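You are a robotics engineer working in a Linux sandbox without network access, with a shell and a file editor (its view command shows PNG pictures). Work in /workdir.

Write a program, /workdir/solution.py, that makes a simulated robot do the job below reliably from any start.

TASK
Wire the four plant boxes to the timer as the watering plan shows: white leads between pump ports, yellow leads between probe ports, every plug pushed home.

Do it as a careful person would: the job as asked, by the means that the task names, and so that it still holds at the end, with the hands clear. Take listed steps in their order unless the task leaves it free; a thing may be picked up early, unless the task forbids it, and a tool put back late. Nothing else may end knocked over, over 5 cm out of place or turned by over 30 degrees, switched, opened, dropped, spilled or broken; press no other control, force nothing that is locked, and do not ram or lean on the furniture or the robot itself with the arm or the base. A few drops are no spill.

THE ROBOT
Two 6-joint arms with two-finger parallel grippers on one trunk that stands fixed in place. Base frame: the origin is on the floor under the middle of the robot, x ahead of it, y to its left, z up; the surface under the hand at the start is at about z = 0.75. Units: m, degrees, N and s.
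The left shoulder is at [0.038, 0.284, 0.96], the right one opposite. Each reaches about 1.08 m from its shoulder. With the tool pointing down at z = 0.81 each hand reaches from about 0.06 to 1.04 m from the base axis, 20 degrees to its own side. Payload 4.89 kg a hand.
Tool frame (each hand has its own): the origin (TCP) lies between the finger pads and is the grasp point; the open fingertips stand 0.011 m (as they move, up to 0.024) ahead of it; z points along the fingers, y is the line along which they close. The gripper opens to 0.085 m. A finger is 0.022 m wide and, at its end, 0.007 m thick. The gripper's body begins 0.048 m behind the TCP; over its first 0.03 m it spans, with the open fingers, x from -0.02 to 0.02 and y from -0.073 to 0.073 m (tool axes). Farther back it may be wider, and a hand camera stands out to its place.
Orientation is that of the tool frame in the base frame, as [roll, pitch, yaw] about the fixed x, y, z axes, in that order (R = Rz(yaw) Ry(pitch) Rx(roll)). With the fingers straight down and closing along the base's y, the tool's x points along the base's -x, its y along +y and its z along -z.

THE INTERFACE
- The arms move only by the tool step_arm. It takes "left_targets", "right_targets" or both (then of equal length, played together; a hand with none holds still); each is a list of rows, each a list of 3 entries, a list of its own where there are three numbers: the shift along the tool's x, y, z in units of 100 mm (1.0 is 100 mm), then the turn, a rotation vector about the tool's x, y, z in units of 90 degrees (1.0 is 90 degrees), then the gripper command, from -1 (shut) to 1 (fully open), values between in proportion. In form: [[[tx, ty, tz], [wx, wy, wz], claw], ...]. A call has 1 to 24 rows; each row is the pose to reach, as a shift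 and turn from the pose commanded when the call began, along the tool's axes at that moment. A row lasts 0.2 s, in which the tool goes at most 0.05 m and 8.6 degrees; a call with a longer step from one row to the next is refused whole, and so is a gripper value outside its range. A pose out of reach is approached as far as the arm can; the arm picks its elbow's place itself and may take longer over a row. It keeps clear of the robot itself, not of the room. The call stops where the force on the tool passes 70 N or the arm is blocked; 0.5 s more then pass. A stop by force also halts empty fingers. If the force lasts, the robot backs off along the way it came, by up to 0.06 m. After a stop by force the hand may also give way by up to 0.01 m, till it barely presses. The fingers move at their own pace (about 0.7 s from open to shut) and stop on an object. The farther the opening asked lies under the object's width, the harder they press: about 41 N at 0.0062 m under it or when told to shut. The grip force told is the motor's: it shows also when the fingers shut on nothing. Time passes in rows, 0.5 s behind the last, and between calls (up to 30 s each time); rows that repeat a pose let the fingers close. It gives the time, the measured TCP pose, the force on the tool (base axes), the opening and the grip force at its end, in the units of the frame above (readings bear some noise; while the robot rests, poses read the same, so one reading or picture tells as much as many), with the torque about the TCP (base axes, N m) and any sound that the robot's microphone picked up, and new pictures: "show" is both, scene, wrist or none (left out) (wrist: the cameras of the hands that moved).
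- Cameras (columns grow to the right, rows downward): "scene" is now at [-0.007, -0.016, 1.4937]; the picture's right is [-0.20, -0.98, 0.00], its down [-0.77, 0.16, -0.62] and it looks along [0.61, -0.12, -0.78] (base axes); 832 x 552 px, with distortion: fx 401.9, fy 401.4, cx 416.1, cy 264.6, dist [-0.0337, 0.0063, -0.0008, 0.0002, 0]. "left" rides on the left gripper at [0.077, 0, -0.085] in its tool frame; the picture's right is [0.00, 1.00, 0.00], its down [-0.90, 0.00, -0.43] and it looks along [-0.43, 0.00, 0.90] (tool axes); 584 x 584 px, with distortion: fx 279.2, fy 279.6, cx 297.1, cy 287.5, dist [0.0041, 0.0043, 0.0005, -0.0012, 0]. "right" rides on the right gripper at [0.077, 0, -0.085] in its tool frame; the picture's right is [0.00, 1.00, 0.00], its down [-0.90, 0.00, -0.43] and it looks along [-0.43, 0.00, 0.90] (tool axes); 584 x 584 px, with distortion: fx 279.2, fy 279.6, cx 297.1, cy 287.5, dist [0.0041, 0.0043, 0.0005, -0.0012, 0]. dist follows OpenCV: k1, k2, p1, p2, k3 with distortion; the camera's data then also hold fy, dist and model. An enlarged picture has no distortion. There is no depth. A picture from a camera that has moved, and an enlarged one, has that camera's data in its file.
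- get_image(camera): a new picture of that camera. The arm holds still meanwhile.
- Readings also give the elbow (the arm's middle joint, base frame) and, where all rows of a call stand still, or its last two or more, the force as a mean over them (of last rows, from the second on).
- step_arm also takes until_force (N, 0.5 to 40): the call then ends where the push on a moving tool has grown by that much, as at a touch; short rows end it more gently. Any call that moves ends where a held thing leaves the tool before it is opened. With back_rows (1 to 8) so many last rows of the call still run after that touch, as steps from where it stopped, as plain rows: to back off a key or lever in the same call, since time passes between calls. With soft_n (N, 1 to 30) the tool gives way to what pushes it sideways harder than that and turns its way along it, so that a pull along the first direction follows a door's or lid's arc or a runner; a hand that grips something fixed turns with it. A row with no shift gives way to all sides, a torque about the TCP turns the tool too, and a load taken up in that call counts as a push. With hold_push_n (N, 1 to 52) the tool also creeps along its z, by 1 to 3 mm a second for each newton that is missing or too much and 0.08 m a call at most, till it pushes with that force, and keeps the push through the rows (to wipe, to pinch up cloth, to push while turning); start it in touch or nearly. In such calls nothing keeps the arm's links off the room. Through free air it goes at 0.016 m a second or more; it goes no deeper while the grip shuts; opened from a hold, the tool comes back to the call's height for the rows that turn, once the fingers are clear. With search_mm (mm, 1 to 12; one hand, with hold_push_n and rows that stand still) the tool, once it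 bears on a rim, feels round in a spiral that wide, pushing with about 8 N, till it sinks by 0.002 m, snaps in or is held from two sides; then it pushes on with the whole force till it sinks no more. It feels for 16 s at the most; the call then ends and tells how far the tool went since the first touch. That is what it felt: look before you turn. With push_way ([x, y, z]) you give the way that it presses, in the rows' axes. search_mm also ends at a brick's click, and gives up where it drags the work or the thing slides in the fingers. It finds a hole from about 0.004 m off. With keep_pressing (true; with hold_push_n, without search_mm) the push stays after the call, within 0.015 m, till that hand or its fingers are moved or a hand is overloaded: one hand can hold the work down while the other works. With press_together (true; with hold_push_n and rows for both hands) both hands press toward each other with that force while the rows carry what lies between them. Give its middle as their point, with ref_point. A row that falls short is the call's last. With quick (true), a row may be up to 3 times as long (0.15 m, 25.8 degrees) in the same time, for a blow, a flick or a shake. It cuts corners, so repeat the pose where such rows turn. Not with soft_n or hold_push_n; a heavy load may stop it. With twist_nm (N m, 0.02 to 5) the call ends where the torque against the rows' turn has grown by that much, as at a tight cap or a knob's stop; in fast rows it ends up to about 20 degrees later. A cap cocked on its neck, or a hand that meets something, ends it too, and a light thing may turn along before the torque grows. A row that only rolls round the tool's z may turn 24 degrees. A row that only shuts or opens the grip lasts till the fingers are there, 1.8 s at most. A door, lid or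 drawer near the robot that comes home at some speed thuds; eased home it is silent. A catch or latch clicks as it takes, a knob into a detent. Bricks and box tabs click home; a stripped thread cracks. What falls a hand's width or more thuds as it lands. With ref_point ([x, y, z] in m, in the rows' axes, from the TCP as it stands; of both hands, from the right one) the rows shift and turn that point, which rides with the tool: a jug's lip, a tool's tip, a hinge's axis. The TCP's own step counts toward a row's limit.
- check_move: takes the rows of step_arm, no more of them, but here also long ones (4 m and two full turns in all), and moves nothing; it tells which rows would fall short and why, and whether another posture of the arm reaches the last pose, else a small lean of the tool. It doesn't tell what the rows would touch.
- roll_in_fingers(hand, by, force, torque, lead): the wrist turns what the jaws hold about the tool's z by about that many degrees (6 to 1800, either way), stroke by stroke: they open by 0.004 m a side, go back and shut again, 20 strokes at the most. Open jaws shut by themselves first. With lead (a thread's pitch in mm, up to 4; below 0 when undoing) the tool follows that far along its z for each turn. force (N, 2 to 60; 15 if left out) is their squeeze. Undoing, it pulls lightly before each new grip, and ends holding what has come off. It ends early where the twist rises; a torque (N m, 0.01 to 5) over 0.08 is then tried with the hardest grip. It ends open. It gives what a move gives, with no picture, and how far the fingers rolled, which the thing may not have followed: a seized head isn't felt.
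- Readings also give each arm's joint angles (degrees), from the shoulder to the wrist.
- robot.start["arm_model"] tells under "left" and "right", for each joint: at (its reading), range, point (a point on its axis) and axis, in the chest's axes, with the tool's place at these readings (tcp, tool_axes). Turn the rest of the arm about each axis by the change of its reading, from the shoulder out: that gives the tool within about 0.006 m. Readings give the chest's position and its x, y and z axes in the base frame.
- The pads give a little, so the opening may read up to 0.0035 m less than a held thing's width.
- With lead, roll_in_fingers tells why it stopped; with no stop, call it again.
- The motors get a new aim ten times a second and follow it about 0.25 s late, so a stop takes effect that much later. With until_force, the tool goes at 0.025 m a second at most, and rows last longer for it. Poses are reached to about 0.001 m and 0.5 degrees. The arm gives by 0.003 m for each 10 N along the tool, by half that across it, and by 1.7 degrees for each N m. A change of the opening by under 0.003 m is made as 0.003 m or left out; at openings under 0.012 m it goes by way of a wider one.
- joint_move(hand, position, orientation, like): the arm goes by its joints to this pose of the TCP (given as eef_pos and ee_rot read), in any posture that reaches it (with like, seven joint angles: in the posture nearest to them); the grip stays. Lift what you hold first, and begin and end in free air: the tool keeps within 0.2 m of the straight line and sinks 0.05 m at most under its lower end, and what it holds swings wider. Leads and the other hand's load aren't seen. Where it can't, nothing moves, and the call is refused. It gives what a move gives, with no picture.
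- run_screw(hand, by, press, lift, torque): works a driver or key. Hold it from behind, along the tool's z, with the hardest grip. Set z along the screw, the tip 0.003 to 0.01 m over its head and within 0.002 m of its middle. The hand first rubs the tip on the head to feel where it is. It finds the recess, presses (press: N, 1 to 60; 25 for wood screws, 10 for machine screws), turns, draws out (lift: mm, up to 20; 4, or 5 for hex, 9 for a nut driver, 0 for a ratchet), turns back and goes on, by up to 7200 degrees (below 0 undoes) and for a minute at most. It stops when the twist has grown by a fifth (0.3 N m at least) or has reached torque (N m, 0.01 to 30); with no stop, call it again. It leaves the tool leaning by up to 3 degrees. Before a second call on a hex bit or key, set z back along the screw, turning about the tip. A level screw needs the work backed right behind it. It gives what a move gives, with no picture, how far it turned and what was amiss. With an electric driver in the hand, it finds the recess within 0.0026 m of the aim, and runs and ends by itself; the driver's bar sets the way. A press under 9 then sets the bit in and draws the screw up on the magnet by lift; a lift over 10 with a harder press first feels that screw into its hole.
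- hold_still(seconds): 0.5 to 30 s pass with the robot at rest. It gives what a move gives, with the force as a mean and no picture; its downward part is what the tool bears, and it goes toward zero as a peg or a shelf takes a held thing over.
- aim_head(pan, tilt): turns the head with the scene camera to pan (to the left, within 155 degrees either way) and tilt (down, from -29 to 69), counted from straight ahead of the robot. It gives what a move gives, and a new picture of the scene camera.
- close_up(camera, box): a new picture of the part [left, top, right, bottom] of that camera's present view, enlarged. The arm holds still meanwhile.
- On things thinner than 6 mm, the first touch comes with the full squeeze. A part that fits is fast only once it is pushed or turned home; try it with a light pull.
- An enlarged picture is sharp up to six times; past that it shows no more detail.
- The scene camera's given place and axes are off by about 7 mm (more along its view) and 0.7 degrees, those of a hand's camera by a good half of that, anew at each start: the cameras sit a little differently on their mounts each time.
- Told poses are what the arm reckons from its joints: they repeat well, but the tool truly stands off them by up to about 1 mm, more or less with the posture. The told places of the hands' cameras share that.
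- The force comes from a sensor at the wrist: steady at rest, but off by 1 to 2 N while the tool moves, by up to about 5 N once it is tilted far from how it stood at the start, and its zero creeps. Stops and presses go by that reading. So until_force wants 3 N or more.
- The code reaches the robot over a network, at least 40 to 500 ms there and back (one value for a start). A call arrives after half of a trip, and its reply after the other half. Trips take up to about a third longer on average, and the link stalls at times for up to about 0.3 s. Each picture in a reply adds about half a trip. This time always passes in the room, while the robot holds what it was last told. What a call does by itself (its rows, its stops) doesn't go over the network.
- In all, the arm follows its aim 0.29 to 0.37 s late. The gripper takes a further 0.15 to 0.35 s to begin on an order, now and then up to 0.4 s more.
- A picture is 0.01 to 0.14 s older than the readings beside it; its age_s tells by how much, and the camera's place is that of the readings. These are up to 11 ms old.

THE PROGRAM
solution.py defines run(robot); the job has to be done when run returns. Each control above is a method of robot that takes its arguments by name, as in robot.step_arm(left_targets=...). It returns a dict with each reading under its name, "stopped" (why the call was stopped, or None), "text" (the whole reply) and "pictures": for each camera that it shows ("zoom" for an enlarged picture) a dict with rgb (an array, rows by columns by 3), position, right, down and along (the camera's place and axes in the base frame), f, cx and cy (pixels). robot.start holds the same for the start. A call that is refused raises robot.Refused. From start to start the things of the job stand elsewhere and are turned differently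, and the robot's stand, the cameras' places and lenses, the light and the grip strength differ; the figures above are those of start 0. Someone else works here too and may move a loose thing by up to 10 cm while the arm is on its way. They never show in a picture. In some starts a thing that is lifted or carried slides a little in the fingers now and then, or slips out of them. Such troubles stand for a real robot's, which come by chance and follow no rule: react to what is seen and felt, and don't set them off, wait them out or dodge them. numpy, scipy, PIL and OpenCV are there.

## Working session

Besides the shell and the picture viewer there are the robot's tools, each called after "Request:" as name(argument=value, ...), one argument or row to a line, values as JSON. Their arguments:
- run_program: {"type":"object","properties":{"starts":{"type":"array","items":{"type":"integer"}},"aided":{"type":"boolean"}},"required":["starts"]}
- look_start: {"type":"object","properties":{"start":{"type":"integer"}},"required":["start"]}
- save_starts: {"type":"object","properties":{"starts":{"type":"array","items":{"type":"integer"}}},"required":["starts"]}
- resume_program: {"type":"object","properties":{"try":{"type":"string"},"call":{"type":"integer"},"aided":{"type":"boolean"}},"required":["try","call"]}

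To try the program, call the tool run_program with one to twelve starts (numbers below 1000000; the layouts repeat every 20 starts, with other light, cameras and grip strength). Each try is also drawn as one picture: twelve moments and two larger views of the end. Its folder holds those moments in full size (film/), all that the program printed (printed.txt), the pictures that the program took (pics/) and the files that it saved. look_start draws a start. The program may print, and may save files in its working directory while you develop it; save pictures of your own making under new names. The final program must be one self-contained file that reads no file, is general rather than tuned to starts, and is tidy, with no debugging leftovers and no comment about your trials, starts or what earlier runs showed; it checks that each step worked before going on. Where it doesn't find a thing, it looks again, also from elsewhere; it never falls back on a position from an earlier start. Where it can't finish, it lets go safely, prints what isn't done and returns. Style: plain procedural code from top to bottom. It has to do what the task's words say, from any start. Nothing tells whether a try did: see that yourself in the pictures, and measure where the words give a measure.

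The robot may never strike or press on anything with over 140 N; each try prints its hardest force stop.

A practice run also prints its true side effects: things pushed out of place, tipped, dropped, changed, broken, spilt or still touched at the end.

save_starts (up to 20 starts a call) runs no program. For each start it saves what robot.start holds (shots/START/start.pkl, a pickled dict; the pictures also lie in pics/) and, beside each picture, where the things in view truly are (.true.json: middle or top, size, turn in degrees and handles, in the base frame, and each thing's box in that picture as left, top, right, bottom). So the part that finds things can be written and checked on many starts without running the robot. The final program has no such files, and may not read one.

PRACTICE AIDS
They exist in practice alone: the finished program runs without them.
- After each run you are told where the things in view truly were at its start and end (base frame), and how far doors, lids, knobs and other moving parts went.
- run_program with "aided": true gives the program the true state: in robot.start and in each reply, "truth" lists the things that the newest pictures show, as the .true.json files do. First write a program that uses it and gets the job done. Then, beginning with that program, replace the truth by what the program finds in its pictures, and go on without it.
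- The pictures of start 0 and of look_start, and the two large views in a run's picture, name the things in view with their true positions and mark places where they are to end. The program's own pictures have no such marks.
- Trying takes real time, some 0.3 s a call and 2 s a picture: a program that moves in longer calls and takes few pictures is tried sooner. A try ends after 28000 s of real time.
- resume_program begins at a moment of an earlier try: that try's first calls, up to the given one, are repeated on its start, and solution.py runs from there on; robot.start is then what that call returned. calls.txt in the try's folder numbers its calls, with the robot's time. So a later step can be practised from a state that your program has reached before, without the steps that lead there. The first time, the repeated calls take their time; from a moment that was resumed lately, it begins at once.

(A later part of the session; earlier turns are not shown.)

```bash
cd /workdir && ls && wc -l src/* && cat src/60_motion.py && cat tc.py
```

```text
_x.py
b1.py
base.py
build.sh
dev.py
e1.py
e2.py
e3.py
ed.py
inj.py
keep
lib.py
lim.py
mont.py
ov.py
pics
pushes.py
pv.py
runs
second.py
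seg.sh
shots
sol.py
solution.py
src
src_009
src_010
src_015
src_019
src_025
src_028
start0
summ.py
t1.py
t2.py
t3.py
t4.py
t5.py
t6.py
t7.py
t8.py
t9.py
t_survey.py
tc.py
ti.py
ti2.py
v
var.py
vt.py
x1.py
x1b.py
x1c.py
xr.py
   81 src/10_head.py
   52 src/20_geom.py
  153 src/30_rack.py
  223 src/40_leads.py
  165 src/60_motion.py
  221 src/70_survey.py
  248 src/80_handle.py
  170 src/90_job.py
 1313 total

# ---------------------------------------------------------------- moving
# A pose is (x, y, z, yaw, pitch, roll), with the angles as tool_axes takes them.

def arm_base(bot, hand):
    start = bot["robot"].start
    return np.array(start["chest position"]) + start["arm_model"][hand]["point"][0]


def stretch(bot, hand, point):
    return np.linalg.norm((point[:3] - arm_base(bot, hand))[:2])


def arm_heading(bot, hand, point):
    dx, dy = (point[:3] - arm_base(bot, hand))[:2]
    return np.degrees(np.arctan2(dy, dx) + SIDE[hand] * np.arcsin(WRIST_OFFSET / np.hypot(dx, dy)))


def wrist_yaw(bot, hand, point, yaw):
    """The yaw, give or take full turns, that the wrist can take up at that point."""
    middle = arm_heading(bot, hand, point)
    return middle + np.clip(wrap(yaw - middle), -WRIST_TURN, WRIST_TURN)


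def measured(bot, hand):
    position = np.array(bot["reply"][hand + "_eef_pos"], float)
    axes = turn("xyz", bot["reply"][hand + "_ee_rot"]) @ np.diag([-1.0, 1.0, -1.0])
    yaw, roll, pitch = Rotation.from_matrix(axes).as_euler("ZXY", degrees=True)
    middle = arm_heading(bot, hand, position)
    return np.r_[position, middle + wrap(yaw - middle), -pitch, roll]


def split_path(start, waypoints):
    """Poses through the waypoints, no farther apart than one row may go."""
    poses = []
    for end in waypoints:
        angle = abs(end[3] - start[3]) + np.linalg.norm(end[4:] - start[4:])
        count = max(1, int(np.ceil(max(np.linalg.norm(end[:3] - start[:3]) / 0.045, angle / 8.4))))
        poses += [start + (end - start) * k / count for k in range(1, count + 1)]
        start = end
    return poses


def as_row(start, pose, gap):
    axes = tool_axes(*start[3:])
    shift = axes.T @ (pose[:3] - start[:3]) / 0.1
    twist = Rotation.from_matrix(axes.T @ tool_axes(*pose[3:])).as_rotvec(degrees=True) / 90
    return [shift.tolist(), twist.tolist(), 2 * gap / FULL_GAP - 1]


def move(bot, paths, **options):
    """Lead each named hand through its waypoints. True if all of them got there."""
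    poses = {hand: split_path(bot["aim"][hand], path) for hand, path in paths.items()}
    count = max(len(path) for path in poses.values())
    for first in range(0, count, 24):
        part = {hand: [path[min(k, len(path) - 1)] for k in range(first, min(first + 24, count))]
                for hand, path in poses.items()}
        rows = {hand + "_targets": [as_row(bot["aim"][hand], pose, bot["gap"][hand]) for pose in path]
                for hand, path in part.items()}
        reply = bot["reply"] = bot["robot"].step_arm(**rows, **options)
        bot["sounds"] += " " + str(reply.get("heard", ""))
        errors = {hand: measured(bot, hand) - path[-1] for hand, path in part.items()}
        fell_short = "hold_push_n" not in options and any(
            np.linalg.norm(error[:3]) > 0.012 or abs(wrap(error[3:])).max() > 6 for error in errors.values())
        for hand, error in errors.items():
            if reply["stopped"] or fell_short or "hold_push_n" in options:
                trust = 1.0
            elif "until_force" in options:
                trust = 0.0
            else:
                trust = 0.5 if np.linalg.norm(error[:3]) < 0.002 else 1.0
            bot["aim"][hand] = part[hand][-1] + trust * error
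        if reply["stopped"] or fell_short:
            return False
    return True


def creep(bot, hand, waypoints, force=TUG):
    """Go slowly, and stop where the hand meets something or a cord tugs at it. True if it got there."""
    return move(bot, {hand: waypoints}, until_force=force)


def feel_down(bot, hand, pose, above, below):
    """Creep to just above a pose, then feel downward very gently. True if the hand has met something."""
    heights = np.linspace(above, -below, int((above + below) / 0.0015) + 2)
    return not creep(bot, hand, [shifted(pose, height * UP) for height in heights], 4)


def rack_pose(rack, point, yaw=0.0, pitch=0.0):
    return np.r_[from_rack(rack, point), rack["yaw"] + yaw, pitch, 0.0]


def park_pose(bot, hand):
    middle = bot["rack"][hand]["origin"][1] if bot["rack"] else 0.0
    return np.array([0.45, middle + 0.5 * SIDE[hand], DESK_Z + 0.25, 0.0, 0.0, 0.0])


def shifted(pose, shift):
    return np.r_[pose[:3] + shift, pose[3:]]


def raised(pose, height):
    return shifted(pose, max(height - pose[2], 0.0) * UP)


def park(bot):
    return move(bot, {hand: [raised(bot["aim"][hand], CLEAR_Z), park_pose(bot, hand)] for hand in HANDS})


def travel(bot, hand, waypoints):
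    """Take an empty hand over the rack's height to its waypoints while the other one makes room."""
    paths = {hand: [raised(bot["aim"][hand], CLEAR_Z)] + waypoints}
    other = OTHER[hand]
    if np.linalg.norm((bot["aim"][other] - park_pose(bot, other))[:3]) > 0.02:
        paths[other] = [raised(bot["aim"][other], CLEAR_Z), park_pose(bot, other)]
    if move(bot, paths):
        return True
    move(bot, {other: [raised(bot["aim"][other], CLEAR_Z), park_pose(bot, other)]})
    return move(bot, {hand: [raised(bot["aim"][hand], CLEAR_Z)] + waypoints})


def set_grip(bot, hand, gap):
    """Open or shut the fingers where the hand stands; gives the opening that they came to."""
    bot["gap"][hand] = gap
    move(bot, {hand: [bot["aim"][hand]]})
    return finger_gap(bot, hand)


def withdraw(bot, hand, target):
    """Take an empty hand from among the cords to target, shedding a cord that has caught on a finger."""
    above = raised(bot["aim"][hand], CLEAR_Z)
    for lean in (35, 45, 45):
        if creep(bot, hand, [above, target]):
            return True
        slack = raised(np.r_[0.7 * bot["aim"][hand][:3] + 0.3 * above[:3], above[3], 0, 0], CLEAR_Z + 0.02)
        creep(bot, hand, [slack], 2 * TUG)
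        set_grip(bot, hand, FULL_GAP)
        for roll in (lean, -lean, 0):
            creep(bot, hand, [np.r_[bot["aim"][hand][:5], roll]], 2 * TUG)
        set_grip(bot, hand, OPEN_GAP)
    return False


def finger_gap(bot, hand):
    return bot["reply"][hand + "_finger_gap"]


def close_up(bot, camera, box):
    reply = bot["robot"].close_up(camera=camera, box=[int(edge) for edge in box])
    return reply["pictures"]["zoom"]


def picture_of(bot, hand, point, size):
    """A close-up of what lies within that size round a point, from where the hand stands."""
    pose, first = measured(bot, hand), bot["robot"].start
    in_tool = tool_axes(*pose[3:]).T @ (point - pose[:3])
    as_at_start = first[hand + "_eef_pos"] + turn("xyz", first[hand + "_ee_rot"]) @ in_tool
    camera = remount(first["pictures"][hand], bot["mount"][hand])
    half = np.clip(0.55 * size * camera["f"] / ((as_at_start - camera["position"]) @ camera["along"]), 50, 280)
    middle = np.clip(project(camera, as_at_start), half, np.array(camera["rgb"].shape[1::-1]) - half)
    return remount(close_up(bot, hand, np.r_[middle - half, middle + half]), bot["mount"][hand])


def view_of(bot, hand, plug, size, cell):
    return top_view([picture_of(bot, hand, plug[:3], size)], plug[:3], plug[3], size, size, cell)
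import glob,numpy as np,cv2,sol
from sol import *
from lib import load,rack_truth
def pics(d): return sorted(glob.glob(d+'/*zoom.png'),key=lambda f:int(f.split('/')[-1].split('_')[0]))
def hue(c): return cv2.cvtColor(np.float32([[c]]),cv2.COLOR_RGB2HSV)[0,0]
if __name__=='__main__':
  for d in sorted(glob.glob('keep/028_*')):
    s=int(d.split('start')[1]); rack={'origin':rack_truth(s),'yaw':0.0}; Z=pics(d)
    for h,hand in enumerate(HANDS):
        cs=[];ys=[]
        for f in Z[1+h:11:2]:
            p=load(f)
            g=plane_grid(from_rack(rack,(0,0,TOP_OVER_PORT)),heading(0),np.arange(0.005,0.04,0.001),heading(90)*SIDE[hand],np.arange(0.06,0.115,0.001))
            c=resample(p,g).reshape(-1,3); c=c[c.any(1)]
            cs.append(np.median(c,0) if len(c)>200 else np.full(3,np.nan))
        cs=np.array(cs); r=cs/cs[:,1:2]
        print(s,hand[0],cs[:,1].round(),'R/G',r[:,0].round(2),'B/G',r[:,2].round(2))
```

```bash
cd /workdir && cat src/70_survey.py && cat src/90_job.py
```

```text
# ---------------------------------------------------------------- looking round

def study_plan(bot):
    """The rack's rough pose and the plan, from the head camera; (None, None) if it can't see them."""
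    robot = bot["robot"]
    park(bot)
    for aim in (None, (0, 45), (12, 38), (-12, 38), (0, 55)):
        reply = robot.aim_head(pan=aim[0], tilt=aim[1]) if aim else robot.get_image(camera="scene")
        picture = reply["pictures"]["scene"]
        rack = find_rack(picture)
        if rack is None:
            continue
        corners = [(x, y, z) for x, z in ((0.10, -0.02), (0.26, 0.22)) for y in (-0.25, 0.25)]
        pixels = np.clip(project(picture, from_rack(rack, corners)), 0, picture["rgb"].shape[1::-1])
        plan = read_plan(close_up(bot, "scene", np.r_[pixels.min(axis=0), pixels.max(axis=0)]), rack)
        if plan:
            return rack, plan
    return None, None


def calibrate(bot, rough):
    """View the ports from several sides to get, for each hand, the rack's pose and its camera's mount."""
    views = (((-0.10, 0.17, 0.09), 0, 30, (130, 130, 460, 460)),
             ((-0.06, 0.16, 0.06), 55, 25, (130, 150, 460, 480)),
             ((-0.06, 0.20, 0.05), 0, 45, (130, 130, 460, 460)),
             ((-0.06, 0.16, 0.06), -55, 25, (130, 150, 460, 480)),
             ((-0.05, 0.15, 0.05), 0, 0, (170, 260, 420, 510)))
    for sidestep in (0.0, 0.03, -0.02):
        bot["rack"] = dict.fromkeys(HANDS + ("scene",), rough)
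        bot["mount"] = dict.fromkeys(HANDS, np.zeros(6))
        sightings, miss = {hand: [] for hand in HANDS}, dict.fromkeys(HANDS, np.inf)
        for (x, y, z), yaw, pitch, box in views:
            move(bot, {hand: [rack_pose(bot["rack"][hand], (x, (y + sidestep) * SIDE[hand], z), yaw, pitch)]
                       for hand in HANDS})
            for hand in HANDS:
                picture = close_up(bot, hand, box)
                ports = match_ports(remount(picture, bot["mount"][hand]), bot["rack"][hand],
                                    0.16 * SIDE[hand], 0.02 if sightings[hand] else 0.05)
                if ports:
                    sightings[hand].append((picture, *ports))
                    bot["rack"][hand], bot["mount"][hand], miss[hand] = fit_rack(sightings[hand], rough)
        if all(len(sightings[hand]) >= 4 and miss[hand] < 0.0005 for hand in HANDS):
            return True
    return False


def shift_rack(bot, old, new):
    """Carry each camera's idea of the rack's pose along with a move from old to new."""
    bot["rack"] = {camera: dict(rack, origin=from_rack(new, to_rack(old, rack["origin"])),
                                yaw=rack["yaw"] + new["yaw"] - old["yaw"])
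                   for camera, rack in bot["rack"].items()}


def sight_port(bot, kind, y):
    """Where a free port is seen in the rack's frame, or None."""
    hand = "left" if y > 0 else "right"
    rack = bot["rack"][hand]
    travel(bot, hand, [rack_pose(rack, (-0.02, y, 0.085), 0, 25)])
    picture = picture_of(bot, hand, from_rack(rack, (0, y, 0)), 0.08)
    holes = [np.array([0, *place]) for name, *place in dark_discs(picture, rack, (y - 0.024, y + 0.024), (-0.03, 0.03))
             if name == kind]
    if not holes:
        return None
    eye = to_rack(rack, picture["position"])
    sight = min(holes, key=lambda hole: np.linalg.norm(hole - [0, y, 0])) - eye
    return eye - sight * eye[2] / sight[2]


def follow_rack(bot):
    """Look where the rack stands now: with the head, then at its outermost free ports. False if it isn't seen."""
    park(bot)
    old, new = bot["rack"]["scene"], find_rack(bot["robot"].get_image(camera="scene")["pictures"]["scene"])
    found = new is not None and new["boxes"] == old["boxes"]
    if found and (np.linalg.norm(new["origin"] - old["origin"]) > 0.018 or abs(new["yaw"] - old["yaw"]) > 4.5):
        shift_rack(bot, old, new)
    free = sorted((y, kind) for kind, y in PORTS if y not in bot["seated"])
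    seen = [(y, sight_port(bot, kind, y)) for y, kind in sorted({free[0], free[-1]})]
    seen = [(y, point) for y, point in seen if point is not None]
    if any(np.linalg.norm(point - [0, y, 0]) > 0.002 for y, point in seen):
        span = seen[-1][1] - seen[0][1]
        yaw = np.degrees(np.arctan2(-span[0], span[1])) if span[1] > 0.1 else 0.0
        origin = np.mean([point - y * heading(yaw + 90) for y, point in seen], axis=0)
        old = bot["rack"]["left"]
        shift_rack(bot, old, {"origin": from_rack(old, origin), "yaw": old["yaw"] + yaw})
    bot["doubt"] = False
    return found or bool(seen)


def overview(bot, y, x=-0.15):
    """A top view of the desk in front of the rack, from above that place in the rack's frame."""
    hand = min(HANDS, key=lambda h: stretch(bot, h, from_rack(bot["rack"][h], (x, y, 0))))
    rack = bot["rack"][hand]
    travel(bot, hand, [rack_pose(rack, (x, y, 0.2), 0, 7)])
    pictures = [remount(close_up(bot, hand, box), bot["mount"][hand])
                for box in ((0, 0, 312, 312), (272, 0, 584, 312))]
    return top_view(pictures, from_rack(rack, (-0.17, y, LYING_Z)), rack["yaw"], 0.33, 0.62, 0.001)


def seated_plug(rack, y):
    return np.r_[from_rack(rack, (-PLUG_FRONT, y, 0.0)), rack["yaw"], 0.0]


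def stand_off(view, rack, kind, y):
    """How far the plug at the port at y stands off it, or None if the view doesn't show it clearly."""
    gaps, sides, yaws = np.mgrid[-0.006:PIN_LENGTH[kind]:0.0005, -0.003:0.0031:0.0005, -8:9:2].reshape(3, -1)
    plugs = np.c_[from_rack(rack, np.c_[-PLUG_FRONT - gaps, y + sides, 0 * gaps]), rack["yaw"] + yaws, 0 * yaws]
    rough, fine = (outline_match(view, kind, plugs, margin) for margin in (0.0015, 0.0006))
    return gaps[np.argmax(rough + fine)] if rough.max() > 0.45 else None


def inspect_ports(bot):
    """For each port that was filled, how far its plug stands off it; None where the plug is gone."""
    gaps = {}
    for hand, middle in (("left", 0.205), ("left", 0.06), ("right", -0.06), ("right", -0.205)):
        rack = bot["rack"][hand]
        unclear = [(kind, y) for kind, y in PORTS if y in bot["seated"] and abs(y - middle) < 0.06]
        for side in (SIDE[hand], -SIDE[hand]):
            if unclear:
                travel(bot, hand, [rack_pose(rack, (-0.015, middle + 0.07 * side, 0.11), 90 * side)])
                view = view_of(bot, hand, seated_plug(rack, middle), 0.15, 0.0004)
                gaps.update({y: stand_off(view, rack, kind, y) for kind, y in unclear})
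                unclear = [(kind, y) for kind, y in unclear if gaps[y] is None]
        # A plug in a deep shadow still hides its hole.
        for kind, y in unclear:
            hole = sight_port(bot, kind, y)
            if hole is None or abs(hole[1] - y) > 0.006:
                gaps[y] = 0.0
    return gaps


def loose_plugs(bot, view, kind):
    """The plugs of a view that aren't in a port. What lies far beside the rack is no plug."""
    rack = bot["rack"]["left"]
    seated = [project(view, seated_plug(rack, y)[:3]) for y in bot["seated"]]
    return [(plug, quality) for plug, quality in find_plugs(view, kind)
            if abs(to_rack(rack, plug[:3])[1]) < FARTHEST_Y
            and all(np.linalg.norm(project(view, plug[:3]) - pixel) * view["cell"] > 0.018 for pixel in seated)]


def sight_plugs(bot, kind, count, places):
    """Look from place after place till that many loose plugs are clearly seen; the views are kept."""
    plugs, bot["views"] = [], []
    for place in places:
        bot["views"].append(overview(bot, *place))
        for view in (bot["views"][-1], unveiled(bot["views"][-1], kind)):
            plugs = best_apart(plugs + loose_plugs(bot, view, kind))
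            if sum(quality > 0.5 for _, quality in plugs) >= count:
                return plugs
    return plugs


def cord_costs(views, kind, plugs):
    """For each two plugs, how unlikely it looks that one cord joins them."""
    costs = np.full((len(plugs), len(plugs)), NO_CORD)
    for view in views if len(plugs) > 2 else []:
        for k, plug in enumerate(plugs):
            if costs[k].min() > 0.3 * NO_CORD:
                endings = follow_cord(view, kind, plug, plugs, CORD_LENGTH + 0.04)[1]
                costs[k] = costs[:, k] = np.minimum(costs[k], endings)
    return costs


def first_survey(bot, kind):
    """Find the unused leads of one kind, starting over their tray."""
    side = 1 if kind == "pump" else -1
    count = sum(name == kind and y not in bot["seated"] for name, y in PORTS)
    found = sight_plugs(bot, kind, count, [(y * side,) for y in (0.2, 0.4, 0.0, -0.2, -0.4)])
    plugs = [plug for plug, _ in found[:min(count, len(found)) // 2 * 2]]
    apart = np.array([[np.linalg.norm(a[:3] - b[:3]) for a in plugs] for b in plugs])
    pairs = cheapest_pairing(cord_costs(bot["views"], kind, plugs) + 20 * apart, list(range(len(plugs))))[0]
    bot["leads"][kind] = [{"plugs": [plugs[a], plugs[b]], "seen": [True, True], "port": None} for a, b in pairs]


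def survey(bot, kind):
    """Bring the leads of one kind up to date: where their loose plugs lie and which belong together."""
    leads = bot["leads"][kind]
    owners = [k for k, lead in enumerate(leads) for _ in lead["plugs"]]
    plugs = [plug for lead in leads for plug in lead["plugs"]]
    side = np.sign(np.mean([to_rack(bot["rack"]["left"], plug[:3])[1] for plug in plugs]))
    places = [(0.2 * side,), (0.0, -0.12), (0.36 * side, -0.12), (-0.2 * side,)]
    found = sight_plugs(bot, kind, len(plugs), places)
    costs = np.zeros((len(plugs), len(found)))
    for k, plug in enumerate(plugs):
        weight = 0.3 if leads[owners[k]].get("handled") else 1.0
        costs[k] = [weight * np.log1p(np.linalg.norm(plug[:2] - other[:2]) / 0.01) - 8 * min(quality, 0.65)
                    for other, quality in found]
    seen, matches = linear_sum_assignment(costs)
    for old, new in zip(seen, matches):
        plugs[old] = found[new][0]

    owners += [k for k, lead in enumerate(leads) if lead["port"] is not None]
    costs = np.full((len(owners), len(owners)), NO_CORD)
    costs[:len(plugs), :len(plugs)] = cord_costs(bot["views"], kind, plugs)
    costs[len(plugs):, len(plugs):] = np.inf
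    costs += 0.25 * NO_CORD * np.not_equal.outer(owners, owners)
    bot["leads"][kind] = [{"plugs": [plugs[k] for k in pair if k < len(plugs)],
                           "seen": [k in seen for k in pair if k < len(plugs)],
                           "port": leads[owners[pair[1]]]["port"] if pair[1] >= len(plugs) else None}
                          for pair in cheapest_pairing(costs, list(range(len(owners))))[0]]


def free_spot(bot, hands, tether, y):
    """A bare place that the hands reach, a slack cord's length from tether on the side of the port at y."""
    rack = bot["rack"]["left"]
    x_from, y_from, _ = to_rack(rack, tether[:3])
    aside = np.sqrt(max(0.27 ** 2 - (OPEN_X - x_from) ** 2, 0.0))
    wish = from_rack(rack, (OPEN_X, y_from + np.copysign(aside, y - y_from), LYING_Z))
    best_merit, best = -np.inf, None
    for view in bot["views"]:
        taken = (np.maximum(view["pump"], view["probe"]) > 0.6) | (view["rim"] > 0) | ~view["seen"]
        taken = cv2.morphologyEx(taken.astype(np.uint8), cv2.MORPH_OPEN, np.ones((2, 2)))
        room = cv2.distanceTransform(np.pad(1 - taken, 1), cv2.DIST_L2, 5)[1:-1, 1:-1] * view["cell"]
        grid = view["grid"]
        excess = [abs(to_rack(rack, grid)[..., 0] - OPEN_X) - 0.035]
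        excess += [np.linalg.norm((grid - arm_base(bot, hand))[..., :2], axis=2) - REACH + 0.04 for hand in hands]
        merit = (np.minimum(room, 0.045) - 0.1 * np.linalg.norm(grid - wish, axis=2)
                 - 0.7 * np.maximum(excess, 0).sum(axis=0))
        if merit.max() > best_merit:
            best_merit, best = merit.max(), grid[np.unravel_index(merit.argmax(), merit.shape)]
    return best


# ---------------------------------------------------------------- the job
# A lead is a dict: its loose plugs, whether each was seen in the last survey,
# and the port (by its y) that holds its other end, if any.

def choose_step(bot, kind, ports, attempt):
    """The lead to work on, with the plug to take put first, and the ports with that plug's port first."""
    rack = bot["rack"]["left"]
    for lead in bot["leads"][kind]:
        if lead["port"] in ports:
            ports = sorted(ports, key=lambda y: y == lead["port"])
            if lead["seen"][0] and attempt < 4:
                return lead, ports
            # The loose end can't be had where it lies, so the lead is lifted out by its other end.
            lead.update(plugs=[seated_plug(rack, lead["port"])] + lead["plugs"], port=None)
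            return lead, ports[::-1]
    spare = [lead for lead in bot["leads"][kind] if lead["port"] is None and any(lead["seen"])]
    if not spare:
        return None, ports
    middle = from_rack(rack, (0, np.mean(ports), 0))
    lead = min(spare, key=lambda lead: sum(np.linalg.norm(plug[:3] - middle) for plug in lead["plugs"]))
    places = to_rack(rack, np.array(lead["plugs"])[:, :3])
    # The plug that lies more in the open waits.
    first = (abs(places[:, 0] - OPEN_X).argmax() + attempt // 3) % 2 if all(lead["seen"]) else np.argmax(lead["seen"])
    lead["plugs"] = [lead["plugs"][first], lead["plugs"][1 - first]]
    return lead, sorted(ports, key=lambda y: abs(y - places[first, 1]))


def choose_hand(bot, plug, y):
    """The hand to take a plug with, and whether it can also put it into the port at y."""
    port = seated_plug(bot["rack"]["left"], y)
    farthest = {hand: max(stretch(bot, hand, plug), stretch(bot, hand, port))
                for hand in HANDS if y * SIDE[hand] > -0.11}
    hand = min(farthest, key=farthest.get)
    if farthest[hand] < REACH:
        return hand, True
    return min(HANDS, key=lambda hand: stretch(bot, hand, plug)), False


def pick_up(bot, hand, kind, plug):
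    """Take a plug: by its body, or by its cord where that has failed twice. Gives its offset or None."""
    if bot["misses"] >= 2 or near_rack(bot, plug[:3], plug[3]):
        bot["misses"] = 0
        return take_by_cord(bot, hand, kind, plug)
    located = locate_plug(bot, hand, kind, plug)
    offset = None if located is None else take_plug(bot, hand, *located)
    bot["misses"] = bot["misses"] + 1 if offset is None else 0
    return offset


def plug_in(bot, kind, lead, ports):
    """One try to bring the lead's first plug home in the first port; failing that, it is laid on a bare spot."""
    plug, (y, far) = lead["plugs"][0], ports
    hand, direct = choose_hand(bot, plug, y)
    port, far_port = (seated_plug(bot["rack"][hand], place) for place in ports)
    mate = lead["plugs"][1] if lead["port"] is None else far_port
    # A mate that is dragged along springs about and catches on rims, so it is lifted to a bare spot.
    lift = lead["port"] is None and (plug_axis(plug) @ (port - plug)[:3] > -0.01
                                     or np.linalg.norm((mate - port)[:3]) > CORD_LENGTH - 0.04)
    if lift or not direct:
        bot["views"].append(overview(bot, 0.0))
    offset = unplug(bot, hand, y) if y in bot["seated"] else pick_up(bot, hand, kind, plug)
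    lead["handled"] = True
    if offset is not None:
        ready = holds_plug(bot, hand) and offset[2] < FINGERTIP - 0.001
        if ready and lift:
            spot = free_spot(bot, [choose_hand(bot, far_port, far)[0]], port, far)
            ready = lift_lead(bot, hand, mate, spot)
            mate = lead["plugs"][1] = np.r_[spot, 0, 0] if ready else mate
        if ready and direct and carry_to_port(bot, hand, offset, y) and push_home(bot, hand, kind, offset, y):
            bot["seated"].add(y)
        elif finger_gap(bot, hand) > 0.001:
            lead["plugs"][0] = lay_down(bot, hand, offset, free_spot(bot, [hand] if direct else HANDS, mate, y), mate)
    let_go(bot, hand)
    if y not in bot["seated"]:
        withdraw(bot, hand, park_pose(bot, hand))
        return False
    withdraw(bot, hand, rack_pose(bot["rack"][hand], (-0.08, y, 0.2)))
    lead.update(plugs=lead["plugs"][1:], port=y)
    bot["leads"][kind] = [lead for lead in bot["leads"][kind] if lead["plugs"]]
    return True


def connect(bot, kind, ports):
    """Join two ports by one lead of that kind, trying each plug several times. False if the rack is lost."""
    attempt = 0
    for _ in range(14):
        if bot["seated"].issuperset(ports):
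            break
        if (bot["doubt"] or attempt > 1) and not follow_rack(bot):
            return False
        if bot["leads"].get(kind):
            survey(bot, kind)
        else:
            first_survey(bot, kind)
        lead, order = choose_step(bot, kind, ports, attempt)
        if lead is None:
            break
        attempt = 0 if plug_in(bot, kind, lead, order) else attempt + 1
    return True


def press_again(bot, kind, y, gap):
    """Push home a plug that stands off its port by gap."""
    hand = choose_hand(bot, seated_plug(bot["rack"]["left"], y), y)[0]
    if grip_at_port(bot, hand, y, gap):
        press_held(bot, hand, kind, IN_FINGERS)
    let_go(bot, hand)
    withdraw(bot, hand, park_pose(bot, hand))


def note_loose(bot, kind, ports, y):
    """Take note that the plug of the port at y has come out."""
    bot["seated"].discard(y)
    lead = next((lead for lead in bot["leads"][kind] if lead["port"] == y), None)
    if lead is None:
        lead = {"plugs": []}
        bot["leads"][kind].append(lead)
    lead["plugs"].append(np.r_[from_rack(bot["rack"]["left"], (-0.06, y, LYING_Z)), 0, 0])
    lead.update(port=next((port for port in ports if port in bot["seated"]), None), handled=True)


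def wire(bot):
    """Read the plan and make its links, going over them again where the inspection finds fault."""
    rough, plan = study_plan(bot)
    if plan is None or not calibrate(bot, rough):
        return
    links = [(name, kind, (box + BOX_PORT_Y[kind], TIMER_PORT_Y[kind][plan[name, kind] - 1]))
             for name, box in zip(rough["boxes"], BOX_Y) for kind in KINDS]
    # Leads that cross the rack's middle go first, inner boxes before outer ones,
    # so that no slack comes to lie on plugs that are still waiting.
    bot["links"] = sorted(links, key=lambda link: (link[2][0] * link[2][1] > 0, abs(link[2][0])))
    bot["gap"] = dict.fromkeys(HANDS, OPEN_GAP)
    for last in (False, False, True):
        if not all(connect(bot, kind, ports) for _, kind, ports in bot["links"]):
            return
        gaps = inspect_ports(bot)
        faults = [(kind, ports, y) for _, kind, ports in bot["links"] for y in bot["seated"].intersection(ports)
                  if gaps[y] is None or gaps[y] > 0.0022]
        if not faults and len(bot["seated"]) == len(PORTS):
            return
        for kind, ports, y in faults:
            if gaps[y] is None or last:
                note_loose(bot, kind, ports, y)
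            else:
                press_again(bot, kind, y, gaps[y])


def run(robot):
    bot = {"robot": robot, "reply": robot.start, "gap": dict.fromkeys(HANDS, FULL_GAP), "sounds": "",
           "rack": None, "links": [], "leads": {}, "seated": set(), "misses": 0, "doubt": False}
    bot["aim"] = {hand: measured(bot, hand) for hand in HANDS}
    try:
        wire(bot)
    except robot.Refused as refusal:
        print("Stopped, as the robot refused a call:", refusal)
    for hand in HANDS:
        if bot["gap"][hand] < OPEN_GAP:
            move(bot, {hand: [shifted(bot["aim"][hand], -0.06 * UP)]}, until_force=4)
            let_go(bot, hand)
    park(bot)
    missing = [f"the {kind} lead of {name}" for name, kind, ports in bot["links"]
               if not bot["seated"].issuperset(ports)]
    if not bot["links"]:
        print("Not done: no lead is plugged in, as the rack, its ports or its plan weren't seen.")
    elif missing:
        print("Not done:", ", ".join(missing) + ".")
    else:
        print("All eight leads are plugged in as the plan shows.")
```

```bash
cd /workdir && cat src/10_head.py src/20_geom.py src/40_leads.py
```

```text
"""Wire the four plant boxes to the timer as the watering plan shows.

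The head camera finds the rack (timer and boxes) and reads the plan. Each hand
camera is then calibrated on the row of ports. Lead by lead, a hand finds a
plug, takes it from above, carries it slowly so that any tug stops it, feels it
into its port and presses till it snaps. Where that needs a hard push, the other
hand holds the rack down. A plug that doesn't go in is laid down and taken anew.
At the end every port is inspected, and what is amiss is done again.

Units are metres, newtons and degrees. The rack frame has its origin in the
middle of the row of ports, x into the rack, y to the left and z up.
"""
import cv2
import numpy as np
from scipy import ndimage
from scipy.optimize import least_squares, linear_sum_assignment
from scipy.spatial.transform import Rotation

HANDS = ("left", "right")
SIDE = {"left": 1.0, "right": -1.0}
OTHER = {"left": "right", "right": "left", "pump": "probe", "probe": "pump"}
UP = np.array([0.0, 0.0, 1.0])

# The rack.
DESK_Z = 0.75
PORT_OVER_DESK = 0.036
TOP_OVER_PORT = 0.024
BOX_Y = (0.243, 0.168, -0.168, -0.243)
BOX_HUES = {"FERN": (42, 85), "LILY": (4, 17), "PILEA": (125, 160), "POTHOS": (92, 112)}
KINDS = ("pump", "probe")
BOX_PORT_Y = {"pump": 0.016, "probe": -0.016}
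TIMER_PORT_Y = {"pump": (0.105, 0.075, 0.045, 0.015), "probe": (-0.015, -0.045, -0.075, -0.105)}
HOLD_Y = (0.11, 0.055, 0.0, -0.055, -0.11) + BOX_Y
HOLE_RADIUS = {"pump": 0.0033, "probe": 0.0023}
PORTS = [(kind, y) for kind in KINDS
         for y in TIMER_PORT_Y[kind] + tuple(box + BOX_PORT_Y[kind] for box in BOX_Y)]

# The arms.
FULL_GAP = 0.085
WRIST_OFFSET = 0.133
WRIST_TURN = 171.0
REACH = 0.89
LIFT_REACH = 0.74
OPEN_GAP = 0.02
FINGERTIP = 0.0237
CLEAR_Z = DESK_Z + 0.125
CARRY_Z = DESK_Z + 0.11
LIFT_Z = DESK_Z + 0.47
TUG = 6
HOLD_FORCE = 48
IN_FINGERS = np.array([-0.003, 0.0, 0.0177])

# The plan: where its board stands behind the rack, and its cells' spans right of a box's label.
PLAN_FOOT = (0.138, 0.0, 0.0)
PLAN_LEAN = 30.0
PLAN_CELLS = {"pump": (0.055, 0.195), "probe": (0.215, 0.345)}
DIGITS = (
    ".+##+.. .+###+. .+###+. ...+##.",
    "####+.. +##+##+ +#++##+ ...###.",
    "+.+#+.. +#...## ++...## ..+###.",
    "..+#+.. .....## ....+#+ ..#.##.",
    "..+#+.. ....##. ..+##+. .#+.##.",
    "..+#+.. ..+##+. ...+##. +#..##.",
    "..+#+.. .+##... .....## ##++##+",
    "..+#+.. +##.... ##...## #######",
    "++###+. ###++++ ###+##+ ....##.",
    "####### ####### .+###+. ....##.",
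)

# The leads. Lengths along a plug count from the middle of its body toward its pin.
PLUG_RADIUS = 0.006
PLUG_FRONT = 0.013
PLUG_TAIL = -0.023
PIN_LENGTH = {"pump": 0.010, "probe": 0.014}
CORD_LENGTH = 0.40
LYING_Z = -0.025
OPEN_X = -0.19
FARTHEST_Y = 0.57
NO_CORD = 25.0
LEVEL_STEPS = np.diag([0.0005, 0.0005, 0, 2, 0])[[0, 1, 3]]


# ---------------------------------------------------------------- geometry

def turn(axis, degrees):
    return Rotation.from_euler(axis, degrees, degrees=True).as_matrix()


def heading(yaw):
    return np.array([np.cos(np.radians(yaw)), np.sin(np.radians(yaw)), 0.0])


def wrap(degrees):
    return (degrees + 180.0) % 360.0 - 180.0


def tool_axes(yaw, pitch=0.0, roll=0.0):
    """Fingers down with the camera behind them as seen along yaw; pitch swings them forward."""
    return turn("z", yaw) @ turn("x", roll) @ turn("y", -pitch) @ np.diag([-1.0, 1.0, -1.0])


def from_rack(rack, points):
    return np.asarray(points, float) @ turn("z", rack["yaw"]).T + rack["origin"]


def to_rack(rack, points):
    return (np.asarray(points, float) - rack["origin"]) @ turn("z", rack["yaw"])


def project(picture, points):
    """The pixels at which a picture shows base-frame points."""
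    offset = np.asarray(points, float) - picture["position"]
    depth = np.maximum(offset @ picture["along"], 1e-3)
    x, y = offset @ picture["right"] / depth, offset @ picture["down"] / depth
    if picture.get("dist") is not None:
        k1, k2, p1, p2, k3 = picture["dist"]
        r2 = x * x + y * y
        gain = 1 + r2 * (k1 + r2 * (k2 + r2 * k3))
        x, y = (x * gain + 2 * p1 * x * y + p2 * (r2 + 2 * x * x),
                y * gain + p1 * (r2 + 2 * y * y) + 2 * p2 * x * y)
    return np.stack([picture["f"] * x + picture["cx"],
                     picture.get("fy", picture["f"]) * y + picture["cy"]], axis=-1)


def plane_grid(origin, row_axis, rows, column_axis, columns):
    return origin + rows[:, None, None] * row_axis + columns[None, :, None] * column_axis


def resample(picture, grid):
    """The picture's colours at a grid of base-frame points; black outside its view."""
    pixels = np.clip(project(picture, grid), -10, 5000).astype(np.float32)
    return cv2.remap(np.ascontiguousarray(picture["rgb"]), pixels, None, cv2.INTER_LINEAR)


# ---------------------------------------------------------------- seeing the leads
# A plug is (x, y, z, yaw, tilt): the middle of its body and the way its pin points.

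def lead_likeness(rgb, cell):
    """How much each cell of a top view looks like white lead, yellow lead or a tray's rim."""
    hue, saturation, _ = cv2.split(cv2.cvtColor(cv2.GaussianBlur(rgb.astype(np.float32), (0, 0), 0.8),
                                                cv2.COLOR_RGB2HSV))
    red, green, blue = cv2.split(rgb.astype(np.float32))
    window = np.ones((int(0.03 / cell) | 1,) * 2, np.uint8)
    ground = cv2.morphologyEx(np.where(rgb.any(axis=2), green, 255), cv2.MORPH_OPEN, window)
    white = np.maximum(green - ground, 0) * np.clip((0.38 - saturation) / 0.12, 0, 1)
    lemon = (green - (red + blue) / 2) * (hue < 70)
    yellow_hue = np.median(hue[lemon >= np.percentile(lemon, 99)])
    if not 40 < yellow_hue < 58:
        yellow_hue = 48
    yellow_hue = min(yellow_hue, 50)
    is_yellow = np.clip((hue - yellow_hue + 9) / 4, 0, 1) * (hue < 70)
    yellow = np.maximum(green - blue, 0) * is_yellow * np.clip((saturation - 0.15) / 0.15, 0, 1)
    maps = {"rim": ((hue > 20) & (hue < yellow_hue - 8) & (saturation > 0.38) & (red > 70)).astype(np.float32)}
    for kind, strength in (("pump", white), ("probe", yellow)):
        strong = strength[strength >= 0.6 * np.percentile(strength, 99.7)]
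        maps[kind] = np.minimum(strength / max(np.median(strong), 55.0), 1.1).astype(np.float32)
    return maps


def top_view(pictures, centre, yaw, length, width, cell):
    """Pictures taken from one place, redrawn as one that looks straight down on a level patch."""
    position, down, right = pictures[0]["position"], -heading(yaw), -heading(yaw + 90)
    rows, columns = np.arange(-length / 2, length / 2, cell), np.arange(-width / 2, width / 2, cell)
    grid = plane_grid(centre, down, rows, right, columns)
    view = {"position": position, "right": right, "down": down, "along": -UP, "grid": grid, "cell": cell,
            "f": (position[2] - centre[2]) / cell,
            "cx": (position - grid[0, 0]) @ right / cell, "cy": (position - grid[0, 0]) @ down / cell}
    inset = np.zeros(grid.shape[:2], np.float32)
    for picture in pictures:
        rgb = resample(picture, grid)
        depth = cv2.distanceTransform(rgb.any(axis=2).astype(np.uint8), cv2.DIST_L2, 3)
        for name, likeness in lead_likeness(rgb, cell).items():
            view[name] = np.where(depth > inset, likeness, view.get(name, np.float32(0)))
        inset = np.maximum(inset, depth)
    view["seen"] = inset > 0
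    return view


def unveiled(view, kind):
    """The view with leads of that kind filled in where a cord of the other kind lies across them."""
    def disc(width):
        return cv2.getStructuringElement(cv2.MORPH_ELLIPSE, (int(width / view["cell"]) | 1,) * 2)

    veil = cv2.dilate(view[OTHER[kind]], disc(0.003)) > 0.5
    bridged = cv2.morphologyEx(view[kind], cv2.MORPH_CLOSE, disc(0.013))
    return dict(view, **{kind: np.where(veil, bridged, view[kind])})


def likeness_at(view, name, points):
    pixels = project(view, points)
    return ndimage.map_coordinates(view[name], [pixels[..., 1], pixels[..., 0]], order=1)


def plug_axis(plugs):
    yaw, tilt = np.radians(plugs[..., 3]), np.radians(plugs[..., 4])
    return np.stack([np.cos(yaw) * np.cos(tilt), np.sin(yaw) * np.cos(tilt), np.sin(tilt)], axis=-1)


def on_plugs(view, kind, plugs, marks):
    """Likeness at marks on each plug, given along it, across it and round its rim as the view sees it."""
    axis, sight = plug_axis(plugs), plugs[:, :3] - view["position"]
    across = np.cross(axis, sight)
    across /= np.linalg.norm(across, axis=1, keepdims=True)
    bulge = np.cross(axis, across) * np.where((axis * sight).sum(axis=1) < 0, -1.0, 1.0)[:, None]
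    return likeness_at(view, kind, plugs[:, None, :3] + marks @ np.stack([axis, across, bulge], axis=1))


def plug_outline():
    """Marks on a plug's outline (sides, neck, front, shoulders) and the way outward at each."""
    marks = []
    for side in (-1, 1):
        marks += [(along, 6 * side, 0, 0, side, 0) for along in (-10, -6, -2, 2, 6, 10)]
        marks += [(along, (5.7 + 0.12 * along) * side, 0, 0, side, 0) for along in (-18, -20, -22)]
        for end, offsets in ((1, (3.4, 3.9, 4.4, 4.9)), (-1, (4.8, 5.1, 5.4))):
            for offset in offsets:
                rise = np.sqrt(36 - offset ** 2) * end
                marks.append((12.3 * end, offset * side, rise, end, offset * side / 12, rise / 12))
    marks = np.array(marks, float)
    return marks[:, :3] / 1000, marks[:, 3:]


def outline_match(view, kind, plugs, margin):
    """Mean contrast across the outline of each plug."""
    marks, outward = plug_outline()
    inside = on_plugs(view, kind, plugs, marks - margin * outward)
    outside = on_plugs(view, kind, plugs, marks + margin * outward)
    return np.clip(inside - outside, -0.2, 1.0).mean(axis=1)


def fill_match(view, kind, plugs):
    """How well the least lead-like parts of each plug's body, neck and cord end are covered."""
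    marks = [(along, across, 0) for along in (-10, -3, 3, 10) for across in (-3.7, 0, 3.7)]
    marks += [(along, across, 0) for along in (-15, -19) for across in (-1.8, 1.8)]
    marks += [(along, 0, 0) for along in (-22, -25, -28, -31)]
    return np.sort(on_plugs(view, kind, plugs, np.array(marks) / 1000), axis=1)[:, :4].mean(axis=1)


def fit_plug(views, kind, plug, steps, margins):
    """The plug moved by multiples of the steps till its outline fits the views best, and that fit."""
    moves = (np.indices((3,) * len(steps)).reshape(len(steps), -1).T - 1) @ np.array(steps)
    for margin in margins:
        for scale in (margin / 0.001, margin / 0.003):
            for _ in range(8):
                tries = plug + scale * moves
                match = np.mean([outline_match(view, kind, tries, margin) for view in views], axis=0)
                if match.max() <= match[len(moves) // 2]:
                    break
                plug = tries[match.argmax()]
    return plug, match.max()


def plug_in_space(views, kind, plug):
    """A plug's place, yaw and tilt from views taken on either side of it."""
    views = [dict(view, **{kind: cv2.GaussianBlur(np.minimum(view[kind] / 0.7, 1), (0, 0), 0.0005 / view["cell"])})
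             for view in views]
    sight = plug[:3] - views[0]["position"]
    guesses = plug + np.outer(np.arange(-0.008, 0.04, 0.001), np.r_[sight / sight[2], 0, 0])
    plug = guesses[sum(outline_match(view, kind, guesses, 0.0015) for view in views).argmax()]
    for margins in ([0.0015, 0.0007], [0.0007, 0.0002]):
        seen = np.array([fit_plug([view], kind, plug, LEVEL_STEPS, margins)[0] for view in views])
        sights = seen[:, :3] - [view["position"] for view in views]
        sights /= np.linalg.norm(sights, axis=1, keepdims=True)
        flatten = np.eye(3) - sights[:, :, None] * sights[:, None, :]
        middle = np.linalg.pinv(flatten.sum(axis=0)) @ np.einsum("kij,kj->i", flatten, seen[:, :3])
        axis = np.linalg.svd(np.cross(sights, plug_axis(seen)))[2][-1]
        axis *= np.sign(axis @ plug_axis(plug))
        plug = np.r_[middle, np.degrees([np.arctan2(axis[1], axis[0]), np.arcsin(axis[2])])]
    return plug, min(outline_match(view, kind, plug[None], 0.0015)[0] for view in views)


def clutter_beside(views, point, yaw, shift, width):
    """The area (mm2) of cord and rim under open fingers, shifted that far left of a thing of that width."""
    across = np.arange(-width / 2 - 0.012, width / 2 + 0.0121, 0.001) + shift
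    grid = plane_grid(point, heading(yaw), np.arange(-0.012, 0.0121, 0.001),
                      heading(yaw + 90), across[abs(across) > width / 2 + 0.002])
    return np.mean([(np.max([likeness_at(view, name, grid) for name in KINDS + ("rim",)], axis=0) > 0.55).sum()
                    for view in views])


def plug_gap(a, b):
    """The least distance between the centre lines of two plugs' bodies, seen from above."""
    along = np.linspace(-0.016, 0.012, 8)[:, None]
    offsets = (a[:3] + along * plug_axis(a))[:, None] - (b[:3] + along * plug_axis(b))
    return np.linalg.norm(offsets[..., :2], axis=2).min()


def best_apart(found):
    """The (plug, quality) items, best first, without those that overlap a better one."""
    kept = []
    for plug, quality in sorted(found, key=lambda item: -item[1]):
        if all(plug_gap(plug, other) > 0.008 for other, _ in kept):
            kept.append((plug, quality))
    return kept


def find_plugs(view, kind):
    """The plugs that lie in a top view as (plug, quality), best first."""
    thickness = cv2.distanceTransform((view[kind] > 0.4).astype(np.uint8), cv2.DIST_L2, 5) * view["cell"]
    stride = int(round(0.002 / view["cell"]))
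    centres = view["grid"][::stride, ::stride][thickness[::stride, ::stride] > 0.004]
    yaws = np.arange(-180.0, 180.0, 6.0)
    plugs = np.c_[np.repeat(centres, len(yaws), axis=0), np.tile(yaws, len(centres)),
                  np.zeros(len(centres) * len(yaws))]
    for mark in ((-0.02, 0, 0), (0.009, 0.003, 0), (0.009, -0.003, 0), (-0.027, 0, 0)):
        plugs = plugs[on_plugs(view, kind, plugs, np.array([mark]))[:, 0] > 0.3]
    quality = outline_match(view, kind, plugs, 0.002) * np.minimum(fill_match(view, kind, plugs) / 0.6, 1)
    found = []
    while len(found) < 16 and quality.max(initial=0) > 0.25:
        rough = plugs[quality.argmax()]
        quality[(np.linalg.norm(plugs[:, :2] - rough[:2], axis=1) < 0.012)
                & (abs(wrap(plugs[:, 3] - rough[3])) < 45)] = 0
        plug, match = fit_plug([view], kind, rough, LEVEL_STEPS, [0.0015])
        found.append((plug, match * min(fill_match(view, kind, plug[None])[0] / 0.6, 1)))
    return best_apart([(plug, quality) for plug, quality in found if quality > 0.25])


def follow_cord(view, kind, plug, others, length):
    """Trace a plug's cord. Gives its likeliest course, and for each other plug the cost of ending there."""
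    step, bends = 0.005, np.radians([-30, -20, -12, -5, 0, 5, 12, 20, 30])
    paths = (plug[:3] + PLUG_TAIL * plug_axis(plug))[None, None]
    angles, costs = np.radians([plug[3] + 180.0]), np.zeros(1)
    endings = np.full(len(others), np.inf)
    for count in range(1, int(length / step) + 1):
        parents = np.repeat(np.arange(len(angles)), len(bends))
        bend = np.tile(bends, len(angles))
        angles = angles[parents] + bend
        ahead = np.c_[np.cos(angles), np.sin(angles), 0 * angles]
        points = paths[parents, -1] + step * ahead
        points[:, 2] = np.maximum(points[:, 2] - 0.0015, view["grid"][0, 0, 2] - 0.004)
        beside = np.cross(ahead, UP)[:, None] * np.array([-0.0032, -0.001, 0.001, 0.0032])[:, None]
        cover = np.minimum(likeness_at(view, kind, points[:, None] + beside), 0.8)
        costs = (costs[parents] + 4 * (0.8 - cover[:, 1:3].mean(axis=1)) ** 2
                 + 0.25 * cover[:, ::3].mean(axis=1) + 1.5 * bend ** 2)
        misfit = ((count * step - CORD_LENGTH) / 0.02) ** 2
        for k, other in enumerate(others if misfit < 12 else []):
            miss = np.linalg.norm((points - other[:3] - PLUG_TAIL * plug_axis(other))[:, :2], axis=1)
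            arrives = (miss < 0.005) & (ahead @ plug_axis(other) > 0.85)
            endings[k] = min(endings[k], costs[arrives].min(initial=np.inf) + misfit)
        order = np.argsort(costs)
        places = np.c_[points[order, :2] / 0.002, angles[order] / 0.25].round() @ [1e7, 1e3, 1]
        keep = order[np.sort(np.unique(places, return_index=True)[1])[:150]]
        paths = np.concatenate([paths[parents[keep]], points[keep, None]], axis=1)
        angles, costs = angles[keep], costs[keep]
    return paths[0], endings


def cheapest_pairing(costs, left):
    """The split of the indices in left into pairs that has the least cost, and that cost."""
    if len(left) < 2:
        return [], 0.0
    options = []
    for mate in left[1:]:
        pairs, cost = cheapest_pairing(costs, [k for k in left[1:] if k != mate])
        options.append(([(left[0], mate)] + pairs, cost + costs[left[0], mate]))
    return min(options, key=lambda option: option[1])
```

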